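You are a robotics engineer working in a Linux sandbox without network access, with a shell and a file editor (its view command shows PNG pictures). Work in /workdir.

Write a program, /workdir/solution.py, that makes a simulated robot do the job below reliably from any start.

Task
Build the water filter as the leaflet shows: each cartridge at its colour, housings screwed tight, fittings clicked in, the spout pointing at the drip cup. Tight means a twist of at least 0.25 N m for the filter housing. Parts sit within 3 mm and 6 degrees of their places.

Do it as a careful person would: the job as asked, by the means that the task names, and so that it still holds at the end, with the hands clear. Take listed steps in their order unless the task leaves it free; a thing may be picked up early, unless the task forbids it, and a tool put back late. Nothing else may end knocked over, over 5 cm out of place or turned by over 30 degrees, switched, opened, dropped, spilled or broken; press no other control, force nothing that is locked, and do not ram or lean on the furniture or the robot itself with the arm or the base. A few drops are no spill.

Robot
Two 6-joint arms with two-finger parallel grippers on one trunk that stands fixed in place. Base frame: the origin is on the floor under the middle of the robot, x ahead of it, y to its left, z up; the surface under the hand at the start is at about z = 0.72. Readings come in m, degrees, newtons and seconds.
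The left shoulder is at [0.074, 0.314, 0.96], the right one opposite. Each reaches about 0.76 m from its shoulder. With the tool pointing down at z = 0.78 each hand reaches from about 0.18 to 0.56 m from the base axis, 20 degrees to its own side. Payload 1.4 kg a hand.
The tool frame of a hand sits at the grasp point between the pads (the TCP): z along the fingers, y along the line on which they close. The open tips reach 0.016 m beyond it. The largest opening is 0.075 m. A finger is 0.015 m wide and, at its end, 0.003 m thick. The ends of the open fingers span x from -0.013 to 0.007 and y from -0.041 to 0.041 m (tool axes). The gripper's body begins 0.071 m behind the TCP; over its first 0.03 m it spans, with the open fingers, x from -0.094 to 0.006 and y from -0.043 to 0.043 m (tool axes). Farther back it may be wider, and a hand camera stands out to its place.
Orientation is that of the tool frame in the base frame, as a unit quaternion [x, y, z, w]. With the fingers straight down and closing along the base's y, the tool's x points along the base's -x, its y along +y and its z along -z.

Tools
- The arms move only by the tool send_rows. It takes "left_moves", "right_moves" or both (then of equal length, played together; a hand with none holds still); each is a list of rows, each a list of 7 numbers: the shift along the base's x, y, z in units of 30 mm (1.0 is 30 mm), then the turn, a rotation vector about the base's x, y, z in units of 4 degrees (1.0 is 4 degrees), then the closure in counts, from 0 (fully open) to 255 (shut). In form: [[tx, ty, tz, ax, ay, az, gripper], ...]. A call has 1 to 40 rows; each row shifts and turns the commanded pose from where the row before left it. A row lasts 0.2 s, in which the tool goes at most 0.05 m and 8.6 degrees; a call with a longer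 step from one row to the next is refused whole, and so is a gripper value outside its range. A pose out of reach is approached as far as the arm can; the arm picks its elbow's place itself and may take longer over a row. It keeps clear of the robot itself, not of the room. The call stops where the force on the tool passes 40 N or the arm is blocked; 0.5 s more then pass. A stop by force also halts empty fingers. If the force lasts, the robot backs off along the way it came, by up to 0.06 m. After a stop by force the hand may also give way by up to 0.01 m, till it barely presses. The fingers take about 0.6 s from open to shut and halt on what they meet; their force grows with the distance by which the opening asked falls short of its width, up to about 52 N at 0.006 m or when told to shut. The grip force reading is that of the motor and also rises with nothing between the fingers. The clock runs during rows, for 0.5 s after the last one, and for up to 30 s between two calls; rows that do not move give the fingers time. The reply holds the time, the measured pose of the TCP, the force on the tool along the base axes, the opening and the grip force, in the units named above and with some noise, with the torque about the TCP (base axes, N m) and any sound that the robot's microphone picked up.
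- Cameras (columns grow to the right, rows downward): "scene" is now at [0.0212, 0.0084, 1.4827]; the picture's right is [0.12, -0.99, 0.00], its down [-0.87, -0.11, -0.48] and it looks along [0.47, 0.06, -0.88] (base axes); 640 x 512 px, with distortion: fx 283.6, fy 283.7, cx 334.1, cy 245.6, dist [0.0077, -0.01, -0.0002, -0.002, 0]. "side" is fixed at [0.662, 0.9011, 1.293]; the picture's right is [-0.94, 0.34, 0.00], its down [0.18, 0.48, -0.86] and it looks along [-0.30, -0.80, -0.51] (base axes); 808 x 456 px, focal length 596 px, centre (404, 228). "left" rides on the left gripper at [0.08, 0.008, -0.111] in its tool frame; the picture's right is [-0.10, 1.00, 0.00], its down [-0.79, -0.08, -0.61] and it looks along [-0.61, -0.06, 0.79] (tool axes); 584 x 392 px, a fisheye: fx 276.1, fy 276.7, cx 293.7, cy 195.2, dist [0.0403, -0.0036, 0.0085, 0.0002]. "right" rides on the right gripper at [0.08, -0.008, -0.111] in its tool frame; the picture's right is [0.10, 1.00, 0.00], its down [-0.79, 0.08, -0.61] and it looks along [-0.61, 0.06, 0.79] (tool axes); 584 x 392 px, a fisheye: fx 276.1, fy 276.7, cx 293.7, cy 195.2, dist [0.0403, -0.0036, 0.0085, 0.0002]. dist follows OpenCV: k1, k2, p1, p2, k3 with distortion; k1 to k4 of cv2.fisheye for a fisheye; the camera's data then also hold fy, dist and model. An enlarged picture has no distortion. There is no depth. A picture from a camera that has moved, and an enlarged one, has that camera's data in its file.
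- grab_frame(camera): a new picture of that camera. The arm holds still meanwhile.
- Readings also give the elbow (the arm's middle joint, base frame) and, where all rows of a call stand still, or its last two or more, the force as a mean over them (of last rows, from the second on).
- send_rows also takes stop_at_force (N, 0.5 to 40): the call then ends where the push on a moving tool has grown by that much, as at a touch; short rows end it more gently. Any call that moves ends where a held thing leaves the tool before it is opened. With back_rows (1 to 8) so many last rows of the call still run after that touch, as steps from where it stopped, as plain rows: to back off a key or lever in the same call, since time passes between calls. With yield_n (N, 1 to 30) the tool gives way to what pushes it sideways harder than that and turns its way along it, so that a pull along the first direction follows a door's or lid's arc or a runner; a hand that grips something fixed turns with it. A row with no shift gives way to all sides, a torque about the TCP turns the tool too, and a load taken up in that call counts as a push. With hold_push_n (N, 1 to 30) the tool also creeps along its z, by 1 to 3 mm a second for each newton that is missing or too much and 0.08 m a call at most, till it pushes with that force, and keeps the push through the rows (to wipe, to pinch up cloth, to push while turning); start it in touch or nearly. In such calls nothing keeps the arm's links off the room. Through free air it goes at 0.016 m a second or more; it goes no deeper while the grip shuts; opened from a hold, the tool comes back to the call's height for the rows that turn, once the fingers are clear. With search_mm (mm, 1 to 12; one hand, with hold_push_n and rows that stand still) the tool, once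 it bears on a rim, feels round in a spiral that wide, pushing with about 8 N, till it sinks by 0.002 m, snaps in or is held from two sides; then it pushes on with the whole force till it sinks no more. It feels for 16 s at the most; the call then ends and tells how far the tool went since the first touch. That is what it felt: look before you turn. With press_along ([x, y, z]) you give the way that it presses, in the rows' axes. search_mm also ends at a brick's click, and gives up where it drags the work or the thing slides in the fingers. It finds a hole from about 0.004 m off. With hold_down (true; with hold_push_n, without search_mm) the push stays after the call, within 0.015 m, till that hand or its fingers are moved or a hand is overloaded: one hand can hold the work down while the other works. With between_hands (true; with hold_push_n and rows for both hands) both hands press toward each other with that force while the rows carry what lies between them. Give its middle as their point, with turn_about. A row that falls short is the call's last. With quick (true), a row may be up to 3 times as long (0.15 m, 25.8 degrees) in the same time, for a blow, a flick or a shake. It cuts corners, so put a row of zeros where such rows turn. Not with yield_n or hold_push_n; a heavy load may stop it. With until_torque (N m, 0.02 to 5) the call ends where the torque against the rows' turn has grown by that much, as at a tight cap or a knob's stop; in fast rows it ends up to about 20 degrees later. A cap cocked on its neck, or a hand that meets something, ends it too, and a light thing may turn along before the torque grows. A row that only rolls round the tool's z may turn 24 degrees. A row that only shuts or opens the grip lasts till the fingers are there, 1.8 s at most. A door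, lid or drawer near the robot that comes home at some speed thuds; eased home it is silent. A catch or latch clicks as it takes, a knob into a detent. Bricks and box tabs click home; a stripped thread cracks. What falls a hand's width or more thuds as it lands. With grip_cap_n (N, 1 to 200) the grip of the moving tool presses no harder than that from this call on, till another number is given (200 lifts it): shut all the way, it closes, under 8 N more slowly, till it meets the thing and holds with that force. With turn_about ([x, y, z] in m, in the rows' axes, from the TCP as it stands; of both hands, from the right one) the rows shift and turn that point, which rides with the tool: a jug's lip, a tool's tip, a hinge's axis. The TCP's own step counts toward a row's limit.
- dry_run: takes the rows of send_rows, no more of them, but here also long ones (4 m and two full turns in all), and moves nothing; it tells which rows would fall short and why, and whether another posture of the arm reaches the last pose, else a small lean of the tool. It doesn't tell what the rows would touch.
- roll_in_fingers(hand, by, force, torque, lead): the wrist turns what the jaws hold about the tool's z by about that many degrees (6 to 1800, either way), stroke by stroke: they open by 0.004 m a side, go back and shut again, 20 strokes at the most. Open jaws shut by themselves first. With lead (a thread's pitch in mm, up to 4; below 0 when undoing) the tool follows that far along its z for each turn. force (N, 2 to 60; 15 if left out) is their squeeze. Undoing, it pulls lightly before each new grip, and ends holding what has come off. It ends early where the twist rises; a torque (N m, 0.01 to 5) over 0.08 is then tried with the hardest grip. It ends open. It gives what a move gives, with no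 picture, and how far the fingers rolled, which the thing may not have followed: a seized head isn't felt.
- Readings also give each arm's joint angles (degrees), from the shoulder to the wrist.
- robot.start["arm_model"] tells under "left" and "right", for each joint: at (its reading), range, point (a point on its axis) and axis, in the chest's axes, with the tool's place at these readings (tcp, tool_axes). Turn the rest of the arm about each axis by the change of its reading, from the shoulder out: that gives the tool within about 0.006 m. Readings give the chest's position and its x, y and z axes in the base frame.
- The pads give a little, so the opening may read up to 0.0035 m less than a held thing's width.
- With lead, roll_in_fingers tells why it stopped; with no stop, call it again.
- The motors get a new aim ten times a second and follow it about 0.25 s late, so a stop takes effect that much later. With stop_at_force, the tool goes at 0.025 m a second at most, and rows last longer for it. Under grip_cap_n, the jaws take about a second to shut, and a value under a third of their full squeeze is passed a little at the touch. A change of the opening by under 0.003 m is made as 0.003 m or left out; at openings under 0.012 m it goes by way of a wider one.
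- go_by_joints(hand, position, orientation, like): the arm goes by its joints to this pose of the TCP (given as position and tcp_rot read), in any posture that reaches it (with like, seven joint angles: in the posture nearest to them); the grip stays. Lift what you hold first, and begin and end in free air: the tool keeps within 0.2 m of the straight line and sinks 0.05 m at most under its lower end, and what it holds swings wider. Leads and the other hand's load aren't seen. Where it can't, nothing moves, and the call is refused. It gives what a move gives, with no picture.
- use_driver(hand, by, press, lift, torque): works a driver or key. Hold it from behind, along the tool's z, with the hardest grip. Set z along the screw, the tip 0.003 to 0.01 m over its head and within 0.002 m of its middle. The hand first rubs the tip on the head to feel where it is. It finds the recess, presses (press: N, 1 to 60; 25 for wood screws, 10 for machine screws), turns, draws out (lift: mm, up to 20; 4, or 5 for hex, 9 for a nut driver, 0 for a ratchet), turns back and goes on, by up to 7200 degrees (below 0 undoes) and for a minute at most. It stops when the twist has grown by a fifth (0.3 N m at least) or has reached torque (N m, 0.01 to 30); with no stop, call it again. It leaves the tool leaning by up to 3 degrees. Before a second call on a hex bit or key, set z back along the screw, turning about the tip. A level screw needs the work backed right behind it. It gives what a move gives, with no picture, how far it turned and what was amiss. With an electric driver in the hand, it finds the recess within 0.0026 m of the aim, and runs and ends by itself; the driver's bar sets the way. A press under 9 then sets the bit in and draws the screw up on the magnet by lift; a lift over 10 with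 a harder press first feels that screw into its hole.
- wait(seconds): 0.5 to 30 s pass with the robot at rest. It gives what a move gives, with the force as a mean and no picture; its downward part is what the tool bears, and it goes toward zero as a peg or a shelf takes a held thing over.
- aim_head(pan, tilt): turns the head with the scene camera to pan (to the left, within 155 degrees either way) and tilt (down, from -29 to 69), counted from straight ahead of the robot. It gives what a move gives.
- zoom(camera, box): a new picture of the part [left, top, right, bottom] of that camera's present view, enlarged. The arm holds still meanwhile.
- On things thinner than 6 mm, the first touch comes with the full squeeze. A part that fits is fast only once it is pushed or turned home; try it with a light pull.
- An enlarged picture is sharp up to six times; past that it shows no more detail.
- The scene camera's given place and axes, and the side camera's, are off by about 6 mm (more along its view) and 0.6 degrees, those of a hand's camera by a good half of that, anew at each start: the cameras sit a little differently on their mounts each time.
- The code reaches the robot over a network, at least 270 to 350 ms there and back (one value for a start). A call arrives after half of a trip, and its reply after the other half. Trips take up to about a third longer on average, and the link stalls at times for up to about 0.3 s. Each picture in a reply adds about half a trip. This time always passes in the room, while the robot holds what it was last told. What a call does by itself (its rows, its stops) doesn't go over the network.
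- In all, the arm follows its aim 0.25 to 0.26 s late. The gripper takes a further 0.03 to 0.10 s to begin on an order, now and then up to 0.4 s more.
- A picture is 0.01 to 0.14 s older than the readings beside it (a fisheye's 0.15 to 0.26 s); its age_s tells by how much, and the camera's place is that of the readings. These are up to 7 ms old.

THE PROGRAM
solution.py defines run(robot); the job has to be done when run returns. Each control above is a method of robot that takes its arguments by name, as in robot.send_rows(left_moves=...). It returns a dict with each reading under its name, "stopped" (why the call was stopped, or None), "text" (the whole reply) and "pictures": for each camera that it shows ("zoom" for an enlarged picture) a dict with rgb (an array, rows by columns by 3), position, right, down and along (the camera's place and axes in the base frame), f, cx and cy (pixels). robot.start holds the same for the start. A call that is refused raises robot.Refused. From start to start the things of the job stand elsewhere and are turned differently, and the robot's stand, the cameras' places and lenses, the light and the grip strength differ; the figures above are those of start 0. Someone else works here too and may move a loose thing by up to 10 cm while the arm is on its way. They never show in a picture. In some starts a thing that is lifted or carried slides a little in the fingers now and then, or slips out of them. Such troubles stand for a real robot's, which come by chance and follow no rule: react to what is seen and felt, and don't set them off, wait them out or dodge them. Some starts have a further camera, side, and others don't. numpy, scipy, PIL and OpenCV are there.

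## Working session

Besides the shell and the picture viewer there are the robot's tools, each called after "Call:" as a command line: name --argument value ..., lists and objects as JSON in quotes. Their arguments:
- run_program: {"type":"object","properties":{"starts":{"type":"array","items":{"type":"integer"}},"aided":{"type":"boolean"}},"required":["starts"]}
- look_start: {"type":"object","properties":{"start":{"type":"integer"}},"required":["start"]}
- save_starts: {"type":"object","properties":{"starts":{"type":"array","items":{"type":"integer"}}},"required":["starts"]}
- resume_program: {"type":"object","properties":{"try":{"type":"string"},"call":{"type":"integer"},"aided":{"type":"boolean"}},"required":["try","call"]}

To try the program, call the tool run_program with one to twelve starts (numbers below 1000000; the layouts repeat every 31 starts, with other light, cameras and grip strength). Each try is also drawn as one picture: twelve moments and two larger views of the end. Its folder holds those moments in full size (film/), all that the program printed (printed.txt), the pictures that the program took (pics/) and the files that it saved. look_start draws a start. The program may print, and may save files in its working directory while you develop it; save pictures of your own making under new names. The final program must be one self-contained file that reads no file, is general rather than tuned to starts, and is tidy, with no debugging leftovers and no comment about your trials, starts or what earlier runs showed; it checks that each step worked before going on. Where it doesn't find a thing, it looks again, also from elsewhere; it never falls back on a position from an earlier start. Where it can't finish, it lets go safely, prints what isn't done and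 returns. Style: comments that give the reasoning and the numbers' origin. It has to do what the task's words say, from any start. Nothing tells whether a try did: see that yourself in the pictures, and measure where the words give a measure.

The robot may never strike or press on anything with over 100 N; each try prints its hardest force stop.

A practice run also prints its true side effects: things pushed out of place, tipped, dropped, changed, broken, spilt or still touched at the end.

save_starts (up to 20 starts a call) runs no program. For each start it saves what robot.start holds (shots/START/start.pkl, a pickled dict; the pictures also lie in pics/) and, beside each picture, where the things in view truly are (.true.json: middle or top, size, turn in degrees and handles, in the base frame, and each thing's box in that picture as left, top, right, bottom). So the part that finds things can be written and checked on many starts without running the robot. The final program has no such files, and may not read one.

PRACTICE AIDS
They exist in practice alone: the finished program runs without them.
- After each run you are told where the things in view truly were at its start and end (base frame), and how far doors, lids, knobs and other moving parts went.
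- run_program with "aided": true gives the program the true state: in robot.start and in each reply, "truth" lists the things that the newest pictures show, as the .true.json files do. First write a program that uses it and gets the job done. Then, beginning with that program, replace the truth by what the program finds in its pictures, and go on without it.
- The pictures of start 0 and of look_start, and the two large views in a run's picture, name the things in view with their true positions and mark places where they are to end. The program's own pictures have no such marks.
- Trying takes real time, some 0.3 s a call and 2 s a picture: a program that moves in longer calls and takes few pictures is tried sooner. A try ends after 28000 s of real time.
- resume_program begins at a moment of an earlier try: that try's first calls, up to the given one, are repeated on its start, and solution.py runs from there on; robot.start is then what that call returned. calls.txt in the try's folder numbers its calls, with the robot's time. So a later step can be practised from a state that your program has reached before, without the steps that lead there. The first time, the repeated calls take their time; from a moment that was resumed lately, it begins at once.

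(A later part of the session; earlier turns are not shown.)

```bash
cd /workdir && ls -la src dev && wc -l src/*.py dev/*.py && cat src/a_geom.py src/b_kin.py
```

```text
dev:
total 56
drwxr-xr-x 3 agent agent 4096 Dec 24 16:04 .
drwxr-xr-x 8 agent agent 4096 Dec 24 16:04 ..
drwxr-xr-x 2 agent agent 4096 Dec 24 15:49 __pycache__
-rw-r--r-- 1 agent agent  545 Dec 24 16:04 build.py
-rw-r--r-- 1 agent agent  953 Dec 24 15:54 errm.py
-rw-r--r-- 1 agent agent 1978 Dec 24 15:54 errm2.py
-rw-r--r-- 1 agent agent 2577 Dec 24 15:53 fitbase.py
-rw-r--r-- 1 agent agent  310 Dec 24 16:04 hooks.py
-rw-r--r-- 1 agent agent 5447 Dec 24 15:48 k.py
-rw-r--r-- 1 agent agent  919 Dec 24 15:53 lay.py
-rw-r--r-- 1 agent agent 1135 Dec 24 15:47 sheet.py
-rw-r--r-- 1 agent agent 2705 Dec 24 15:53 util.py
-rw-r--r-- 1 agent agent 3268 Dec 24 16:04 x1.py

src:
total 52
drwxr-xr-x 2 agent agent  4096 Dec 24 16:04 .
drwxr-xr-x 8 agent agent  4096 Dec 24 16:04 ..
-rw-r--r-- 1 agent agent  1892 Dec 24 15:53 a_geom.py
-rw-r--r-- 1 agent agent  4096 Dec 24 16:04 b_kin.py
-rw-r--r-- 1 agent agent 13277 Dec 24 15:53 c_fit.py
-rw-r--r-- 1 agent agent  1357 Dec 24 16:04 d_shapes.py
-rw-r--r-- 1 agent agent 13159 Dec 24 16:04 e_arm.py
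   84 src/a_geom.py
   96 src/b_kin.py
  262 src/c_fit.py
   32 src/d_shapes.py
  266 src/e_arm.py
   11 dev/build.py
   17 dev/errm.py
   37 dev/errm2.py
   40 dev/fitbase.py
    6 dev/hooks.py
  101 dev/k.py
   18 dev/lay.py
   21 dev/sheet.py
   47 dev/util.py
   43 dev/x1.py
 1081 total
import cv2
import numpy as np
from scipy.spatial.transform import Rotation

MM = 0.001
DEG = np.pi / 180
X, Y, Z = np.eye(3)


def rot(vector):
    """Rotation matrix of a rotation vector."""
    return cv2.Rodrigues(np.asarray(vector, float))[0]


def rotvec(R):
    return Rotation.from_matrix(R).as_rotvec()


def pose(R=None, p=(0, 0, 0)):
    T = np.eye(4)
    if R is not None:
        T[:3, :3] = R
    T[:3, 3] = p
    return T


def inv(T):
    return pose(T[:3, :3].T, -T[:3, :3].T @ T[:3, 3])


def apply(T, points):
    return np.asarray(points, float) @ T[:3, :3].T + T[:3, 3]


def shifted(T, d):
    return pose(T[:3, :3], T[:3, 3] + d)


def turned(T, vector, about):
    """T turned by a rotation vector about a point."""
    R = rot(vector)
    return pose(R @ T[:3, :3], about + R @ (T[:3, 3] - about))


def nudged(T, d):
    """T shifted by d[:3] and turned about its own origin by d[3:]."""
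    return pose(rot(d[3:]) @ T[:3, :3], T[:3, 3] + d[:3])


def difference(A, B):
    """The nudge that takes B to A."""
    return np.r_[A[:3, 3] - B[:3, 3], rotvec(A[:3, :3] @ B[:3, :3].T)]


def norm(v):
    return float(np.linalg.norm(v))


def unit(v):
    v = np.asarray(v, float)
    return v / np.maximum(np.linalg.norm(v, axis=-1, keepdims=True), 1e-12)


def swing(a, b):
    """The shortest rotation vector that takes direction a to direction b."""
    axis = np.cross(a, b)
    return unit(axis) * np.arctan2(norm(axis), np.dot(a, b))


def wrap(angle, period=2 * np.pi):
    return (angle + period / 2) % period - period / 2


def heading(v):
    return float(np.arctan2(v[1], v[0]))


def skew(v):
    return np.array([[0, -v[2], v[1]], [v[2], 0, -v[0]], [-v[1], v[0], 0]])


def spread(shift, turn):
    """Covariance of a nudge from standard deviations (one each, or one per axis)."""
    return np.diag(np.r_[np.ones(3) * shift, np.ones(3) * turn] ** 2 + 1e-14)
from a_geom import *

# ----------------------------------------------------------------------------------------------
# Kinematics (link lengths and ranges from robot.start["arm_model"], the same for both arms)
# ----------------------------------------------------------------------------------------------
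# Angles: waist, shoulder, elbow, wrist pitch, wrist yaw, roll; all zero with the upper arm upright
# and the forearm and tool pointing ahead. Every function takes stacks of angles or poses.
SIDE = {"left": 1.0, "right": -1.0}
AXES = (2, 1, 1, 1, 2, 0)
LINKS = np.array([[.02, 0, 0], [0, 0, .264], [.245, 0, .06], [.074, 0, 0], [0, 0, 0], [.1663, 0, -.044]])
TOOL = np.array([[0, 0, 1.0], [0, 1, 0], [-1, 0, 0]])
# The elbow is straight at -76 degrees and the wrist locks at a yaw of 90: both ranges stop short.
LOW = np.array([-140, -88, -70, -88, -82, -118]) * DEG
HIGH = np.array([140, 118, 85, 88, 82, 118]) * DEG


def waist(hand):
    return np.array([0.06, 0.3 * SIDE[hand], 0.96])


def spin(axis, angle):
    """Rotation matrices about a coordinate axis."""
    angle = np.asarray(angle, float)
    R = np.zeros(angle.shape + (3, 3))
    i, j = (axis + 1) % 3, (axis + 2) % 3
    R[..., axis, axis] = 1
    R[..., i, i] = R[..., j, j] = np.cos(angle)
    R[..., j, i] = np.sin(angle)
    R[..., i, j] = -R[..., j, i]
    return R


def poses(R, p):
    shape = np.broadcast_shapes(np.shape(R)[:-2], np.shape(p)[:-1])
    T = np.zeros(shape + (4, 4))
    T[..., :3, :3], T[..., :3, 3], T[..., 3, 3] = R, p, 1
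    return T


def chain(hand, q):
    """Tool pose, and each joint's place and frame."""
    q = np.asarray(q, float)
    p, R = np.broadcast_to(waist(hand), q.shape[:-1] + (3,)), np.eye(3)
    places, frames = [], []
    for k in range(6):
        R = R @ spin(AXES[k], q[..., k])
        places.append(p)
        frames.append(R)
        p = p + R @ LINKS[k]
    return poses(R @ TOOL, p), np.stack(places, -2), np.stack(frames, -3)


def forward(hand, q):
    return chain(hand, q)[0]


def backward(hand, T):
    """Joint angles for a tool pose, with the elbow up; NaN where it is out of reach."""
    R = T[..., :3, :3] @ TOOL.T
    wrist = T[..., :3, 3] - R @ LINKS[5] - waist(hand)
    q0 = np.arctan2(wrist[..., 1], wrist[..., 0])
    M = spin(2, -q0) @ R
    pitch = np.arctan2(-M[..., 2, 0], M[..., 0, 0])
    r = np.hypot(wrist[..., 0], wrist[..., 1]) - LINKS[0, 0] - LINKS[3, 0] * np.cos(pitch)
    z = wrist[..., 2] + LINKS[3, 0] * np.sin(pitch)
    d, upper, fore = np.hypot(r, z), norm(LINKS[1]), norm(LINKS[2])
    with np.errstate(invalid="ignore"):
        q1 = np.arctan2(r, z) - np.arccos((d * d + upper ** 2 - fore ** 2) / (2 * d * upper))
        bend = np.arccos((d * d - upper ** 2 - fore ** 2) / (2 * upper * fore))
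    q2 = bend - np.arctan2(LINKS[2, 0], LINKS[2, 2])
    return np.stack([q0, q1, q2, wrap(pitch - q1 - q2), np.arcsin(np.clip(M[..., 1, 0], -1, 1)),
                     np.arctan2(-M[..., 1, 2], M[..., 1, 1])], -1)


def jacobian(hand, q, point):
    """Shift of a point riding with the tool, and the tool's turn, for a turn of each joint."""
    _, places, frames = chain(hand, q)
    axes = frames[np.arange(6), :, AXES]
    return np.vstack([np.cross(axes, point - places).T, axes.T])


def weight_torques(hand, q):
    """Rough torque of the arm's own weight on each joint (N m); only its shape over q matters."""
    T, places, frames = chain(hand, q)
    axes = frames[np.arange(6), :, AXES]
    torques = np.zeros(6)
    for centre, mass, last in (((places[1] + places[2]) / 2, 1.1, 1), ((places[2] + places[3]) / 2, 0.7, 2),
                               (places[4], 0.45, 3), ((places[5] + T[:3, 3]) / 2, 1.0, 5)):
        lever = centre - places[:last + 1]
        torques[:last + 1] -= 9.81 * mass * (axes[:last + 1, 0] * lever[:, 1] - axes[:last + 1, 1] * lever[:, 0])
    return torques


def attitude(bearing, lean, roll=0.0):
    """The tool pointing down, leant toward a bearing (the camera goes low), then rolled."""
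    return spin(2, bearing) @ spin(1, np.pi / 2 - np.asarray(lean)) @ TOOL @ spin(2, roll)
```

```bash
cd /workdir && cat src/c_fit.py src/d_shapes.py
```

```text
from a_geom import *

# ----------------------------------------------------------------------------------------------
# Fitting a known shape to the edges in a picture
# ----------------------------------------------------------------------------------------------
# Edges are looked for in log RGB, where a step is the same under any light or colour cast. Each
# edge of a shape names the mix of channels that is higher on its inner side; ANY takes both signs.
NONE, ANY, BRIGHT, DARK, BLUE, RED, ORANGE, GREEN, YELLOW = range(9)
MIXES = np.array([[0, 0, 0], [1 / 3, 1 / 3, 1 / 3], [1 / 3, 1 / 3, 1 / 3], [-1 / 3, -1 / 3, -1 / 3],
                  [-1, 0, 1], [1, -1, 0], [1, 0, -1], [-.5, 1, -.5], [.5, .5, -1]], np.float32)
HALF_STEP = 0.15    # a step of this height counts half as much as a perfect one


class Shape:
    """Edges and solids of a thing in its own frame; all lengths are given in mm."""

    def __init__(self, spacing=3.0):
        self.spacing = spacing
        self.rows = []      # point, tangent, inner side, two face normals, mix as outline / as crease
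        self.flanks = []    # rings on round walls: their outline depends on the viewpoint
        self.boxes = []
        self.drums = []

    def edge(self, points, tangent, inner, face1, face2, outline, crease):
        columns = [np.broadcast_to(np.asarray(a, float), points.shape)
                   for a in (points * MM, tangent, inner, face1, face2)]
        self.rows.append(np.hstack(columns + [np.tile([outline, crease], (len(points), 1))]))

    def line(self, p, q, face1, face2, outline, crease=NONE, inner=None, count=None):
        p, q = np.array(p, float), np.array(q, float)
        n = count or max(2, int(round(norm(q - p) / self.spacing)))
        points = p + (np.arange(n)[:, None] + 0.5) / n * (q - p)
        inner = -(np.array(face1) + face2) if inner is None else inner
        self.edge(points, unit(q - p), inner, face1, face2, outline, crease)

    def patch(self, x0, x1, y0, y1, z, mix):
        """A coloured rectangle on a level face."""
        for p, q, inner in (((x0, y0), (x1, y0), Y), ((x0, y1), (x1, y1), -Y),
                            ((x0, y0), (x0, y1), X), ((x1, y0), (x1, y1), -X)):
            self.line((*p, z), (*q, z), Z, Z, NONE, mix, inner)

    def circle(self, x, y, z, r, cap, wall, outline, crease=NONE, inner=None, count=None):
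        """Where a cap (normal cap * z) meets a round wall (normal wall * radius). Without a cap it
        is a band on the wall. inner = (radial, axial) points to the side of the named colour."""
        n = count or max(12, int(round(2 * np.pi * r / self.spacing)))
        a = (np.arange(n) + 0.5) * 2 * np.pi / n
        radial = np.stack([np.cos(a), np.sin(a), 0 * a], 1)
        inner = inner or (-wall, -cap)
        self.edge([x, y, z] + r * radial, np.cross(Z, radial), inner[0] * radial + inner[1] * Z,
                  cap * Z if cap else wall * radial, wall * radial, outline, crease)

    def flank(self, x, y, r, z0, z1, mix, count=None):
        n = count or max(2, int(round((z1 - z0) / self.spacing)))
        for z in z0 + (np.arange(n) + 0.5) / n * (z1 - z0):
            self.flanks.append([x * MM, y * MM, z * MM, 0, 0, 1, r * MM, mix])

    def box(self, low, high):
        self.boxes.append(np.array([low, high], float) * MM)

    def drum(self, x, y, r, z0, z1, hollow=False):
        self.drums.append((x * MM, y * MM, r * MM, z0 * MM, z1 * MM, hollow))

    def close(self):
        self.rows = np.vstack(self.rows) if self.rows else np.zeros((0, 17))
        self.flanks = np.array(self.flanks).reshape(-1, 8)
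        return self

    def hides(self, eye, points, grow):
        """Which points lie behind the solids, grown by `grow`, as seen from the eye (own frame)."""
        d = points - eye
        d = np.where(np.abs(d) < 1e-9, 1e-9, d)
        hidden = np.zeros(len(points), bool)
        for low, high in self.boxes:
            t0, t1 = (low - grow - eye) / d, (high + grow - eye) / d
            enter, leave = np.minimum(t0, t1).max(1), np.maximum(t0, t1).min(1)
            hidden |= (enter < leave) & (enter < 1) & (leave > 0)
        a = d[:, 0] ** 2 + d[:, 1] ** 2
        for x, y, r, z0, z1, hollow in self.drums:
            ox, oy = eye[0] - x, eye[1] - y
            b = ox * d[:, 0] + oy * d[:, 1]
            square = b * b - a * (ox * ox + oy * oy - (r + grow) ** 2)
            root = np.sqrt(np.maximum(square, 0))
            t0, t1 = (-b - root) / a, (-b + root) / a
            s0, s1 = (z0 - grow - eye[2]) / d[:, 2], (z1 + grow - eye[2]) / d[:, 2]
            s0, s1 = np.maximum(np.minimum(s0, s1), 0), np.minimum(np.maximum(s0, s1), 1)
            if hollow:
                hidden |= (square > 0) & (((t0 > s0) & (t0 < s1)) | ((t1 > s0) & (t1 < s1)))
            else:
                hidden |= (square > 0) & (np.maximum(t0, s0) < np.minimum(t1, s1))
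        return hidden

    def seen_from(self, eye):
        """Points, tangents, inner sides and mixes of the edges, and which of them face the eye."""
        rows = self.rows
        toward = unit(eye - rows[:, :3])
        facing = [(toward * rows[:, k:k + 3]).sum(1) for k in (9, 12)]
        both = (facing[0] > 0.12) & (facing[1] > 0.12)
        one = facing[0] * facing[1] < 0
        mix = np.where(both, rows[:, 16], np.where(one, rows[:, 15], NONE))
        parts = [(rows[:, :3], rows[:, 3:6], rows[:, 6:9], mix)]
        if len(self.flanks):
            centre, axis, r, mix = np.split(self.flanks, [3, 6, 7], axis=1)
            across = eye - centre
            across -= axis * (across * axis).sum(1, keepdims=True)
            cosine = np.minimum(r / np.linalg.norm(across, axis=1, keepdims=True), 1)
            across = unit(across)
            for side in (1, -1):
                out = across * cosine + side * np.cross(axis, across) * np.sqrt(1 - cosine ** 2)
                parts.append((centre + r * out, axis, -out, mix[:, 0]))
        points, tangents, inner, mix = (np.concatenate(c) for c in zip(*parts))
        shown = (mix != NONE) & ~self.hides(eye, points, -0.5 * MM)
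        return points, tangents, inner, mix.astype(int), shown


class View:
    """An undistorted picture and the pose (right, down, along) of its camera."""

    def __init__(self, picture, T):
        self.rgb = picture["rgb"]
        self.f = picture["f"]
        self.centre = np.array([picture["cx"], picture["cy"]]) - 0.5
        self.size = np.array(self.rgb.shape[1::-1])
        self.T = T
        self.covers = []    # (shape, pose, margin) of what may stand in front of other things
        self.log = np.log(self.rgb.astype(np.float32) + 12)     # the offset tames noise in the dark
        self.slopes = {}

    @property
    def eye(self):
        return self.T[:3, 3]

    def project(self, points):
        c = (np.asarray(points, float) - self.eye) @ self.T[:3, :3]
        return c[..., :2] / np.maximum(c[..., 2:], 1e-3) * self.f + self.centre

    def rays(self, pixels):
        xy = (np.asarray(pixels, float) - self.centre) / self.f
        return np.concatenate([xy, np.ones_like(xy[..., :1])], -1) @ self.T[:3, :3].T

    def at_height(self, pixels, z):
        d = self.rays(pixels)
        return self.eye + d * (z - self.eye[2]) / np.minimum(d[..., 2:], -0.02)

    def shows(self, points, margin=2):
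        """Which points lie in the picture with nothing known in front of them."""
        u = self.project(points)
        shown = np.all((u > margin) & (u < self.size - 1 - margin), axis=1)
        for shape, T, grow in self.covers:
            back = inv(T)
            shown[shown] = ~shape.hides(apply(back, self.eye), apply(back, points[shown]), grow)
        return shown

    def slope(self, level):
        """Gradients at a level of the image pyramid, scaled to read as the height of a step."""
        if level not in self.slopes:
            image = self.log
            for _ in range(level):
                image = cv2.pyrDown(image)
            image = cv2.GaussianBlur(image, (0, 0), 0.8)
            self.slopes[level] = [cv2.Sobel(image, -1, i, 1 - i, scale=0.4) for i in (1, 0)]
        return self.slopes[level]


class Outline:
    """The edges of a shape as a view should show them, and how a nudge of the shape moves them."""

    def __init__(self, view, shape, T, most=400):
        points, tangents, inner, mix, shown = shape.seen_from(apply(inv(T), view.eye))
        points = apply(T, points)
        self.possible = int(shown.sum())
        shown[shown] = view.shows(points[shown])
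        self.index = np.flatnonzero(shown)
        self.count = len(self.index)
        if self.count > most:
            self.index = self.index[np.linspace(0, self.count - 1, most).astype(int)]
        points, self.mix = points[self.index], mix[self.index]
        self.view = view
        self.pixels = view.project(points)
        R = view.T[:3, :3]
        depth = (points - view.eye) @ R[:, 2]
        xy = (self.pixels - view.centre) / view.f
        move = (R.T[None, :2] - xy[:, :, None] * R[:, 2]) * (view.f / depth)[:, None, None]
        along, inward = (np.einsum("nij,nj->ni", move, v[self.index] @ T[:3, :3].T)
                         for v in (tangents, inner))
        normal = unit(along)[:, ::-1] * [1, -1]
        self.normal = normal * np.where((normal * inward).sum(1) < 0, -1, 1)[:, None]
        self.motion = np.concatenate([move, np.cross((points - T[:3, 3])[:, None], move)], 2)

    def steps(self, pixels, level):
        """Height of the expected step at the given places (one row of them for each edge point)."""
        grid = (pixels / 2 ** level).astype(np.float32)
        mixes = MIXES[self.mix]
        step = sum(np.einsum("nkc,nc->nk", cv2.remap(g, grid, None, cv2.INTER_LINEAR),
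                             mixes * self.normal[:, i:i + 1].astype(np.float32))
                   for i, g in enumerate(self.view.slope(level)))
        return np.where((self.mix == ANY)[:, None], np.abs(step), np.maximum(step, 0))

    def match(self, reach):
        """Distance to the best edge across each edge point, and how clear that edge is."""
        level = int(np.clip(np.log2(reach / 4), 0, 3))
        offsets = np.linspace(-reach - 2 ** level, reach + 2 ** level, 25)
        step = self.steps(self.pixels[:, None] + offsets[:, None] * self.normal[:, None], level)
        peak = (step[:, 1:-1] >= step[:, :-2]) & (step[:, 1:-1] > step[:, 2:])
        clear = step[:, 1:-1] / (step[:, 1:-1] + HALF_STEP) * peak
        k = np.argmax(clear * np.exp(-(offsets[1:-1] / reach) ** 2), axis=1)
        n = np.arange(len(k))
        left, top, right = step[n, k], step[n, k + 1], step[n, k + 2]
        between = np.clip(0.5 * (left - right) / np.minimum(left - 2 * top + right, -1e-6), -1, 1)
        return offsets[k + 1] + between * (offsets[1] - offsets[0]), clear[n, k]


class Fit:
    """A fitted pose T with its covariance; `support` is the share of edges found where it puts them."""

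    def __init__(self, T, cov, support=0.0, count=0, share=0.0):
        self.T, self.cov, self.support, self.count, self.share = T, cov, support, count, share


def search(view, shape, T, cov):
    """Coarse stage of a fit: random nudges drawn ever closer round the best ones so far."""
    draw = np.random.default_rng(0)
    prior, information = T, np.linalg.inv(cov)
    for _ in range(7):
        outline = Outline(view, shape, T, most=120)
        if outline.count < 8:
            break
        width = np.sqrt(np.einsum("nia,ab,nib->", outline.motion, cov, outline.motion) / len(outline.mix))
        if width < 1.5:
            break
        nudges = draw.standard_normal((500, 6)) @ np.linalg.cholesky(cov).T
        nudges[0] = 0
        pixels = outline.pixels[:, None] + (outline.motion @ nudges.T).transpose(0, 2, 1)
        step = outline.steps(pixels, int(np.clip(np.log2(width / 3), 0, 3)))
        total = nudges + difference(T, prior)
        score = (step / (step + 2 * HALF_STEP)).mean(0) - 0.002 * ((total @ information) * total).sum(1)
        best = nudges[np.argsort(-score)[:12]]
        T = nudged(T, best[:3].mean(0))
        cov = 0.2 * cov + 0.8 * np.cov(best.T)
    return T


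def fit(view, shape, T, cov, coarse=True):
    """The pose near T (uncertain by cov) at which the shape's edges meet those of the picture."""
    prior, information = T, np.linalg.inv(cov)
    if coarse:
        T = search(view, shape, T, cov)
    for reach in (6, 4, 3, 2, 2):
        outline = Outline(view, shape, T)
        if outline.count < 8:
            return Fit(prior, cov)
        gap, clear = outline.match(reach)
        J = np.einsum("ni,nia->na", outline.normal, outline.motion)
        away = difference(T, prior)
        d = np.zeros(6)
        for _ in range(4):
            # Neighbouring points err together, so all of them count as about 60 readings to 0.5 px.
            weight = clear / (1 + ((gap - J @ d) / (0.35 * reach)) ** 2) * min(1, 60 / len(gap)) / 0.25
            total = (J.T * weight) @ J + information
            d = np.linalg.solve(total, (J.T * weight) @ gap - information @ away)
        T = nudged(T, d)
    found = (np.abs(gap - J @ d) < 1.2) & (clear > 0.25)
    return Fit(T, np.linalg.inv(total), float(found.mean()), outline.count, outline.count / outline.possible)
from c_fit import *

TABLE = 0.72
COLLAR_X, COLLAR_Y, DECK, COLLAR_TOP = (-88, 0, 88), 30, 36, 53
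SOCKET_Y, SHELF = -50, 14
SOCKETS = {"nipple": (-112, 31.5, 5.4), "spout": (45, 43.5, 6.4), "knob": (112, 31.5, 5.4)}   # x, top, bore


def base_shape():
    s = Shape()
    for x, mix in zip(COLLAR_X, (BLUE, DARK, ORANGE)):
        s.patch(x - 23.9, x + 23.9, -16.3, -3.5, DECK, mix)
        s.circle(x, COLLAR_Y, COLLAR_TOP, 20.95, 1, -1, BRIGHT, BRIGHT)
        s.circle(x, COLLAR_Y, 60, 3.5, 1, 1, NONE, BRIGHT)
        s.drum(x, COLLAR_Y, 21.5, DECK, COLLAR_TOP, hollow=True)
        s.drum(x, COLLAR_Y, 5, DECK, 58.5)
    for x, top, bore in SOCKETS.values():
        s.circle(x, SOCKET_Y, top, bore, 1, -1, BRIGHT, BRIGHT, count=16)
        s.circle(x, SOCKET_Y, top, 10.9, 1, 1, ANY, BRIGHT)
        s.flank(x, SOCKET_Y, 10.9, SHELF + 3, top, DARK)
        s.drum(x, SOCKET_Y, 10.9, SHELF, top)
    s.spacing = 8
    s.line((-135, 79, DECK - 0.6), (135, 79, DECK - 0.6), Z, Y, BRIGHT)
    for side in (1, -1):
        s.line((side * 139.2, -15, DECK - 0.6), (side * 139.2, 75, DECK - 0.6), Z, side * X, BRIGHT)
        s.line((side * 139.2, -75, SHELF - 1), (side * 139.2, -25, SHELF - 1), Z, side * X, BRIGHT)
    s.box((-139, -20, 0), (139, 79, DECK - 0.5))
    s.box((-139, -80, 0), (139, 0, SHELF - 1))
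    return s.close()


BASE = base_shape()
```

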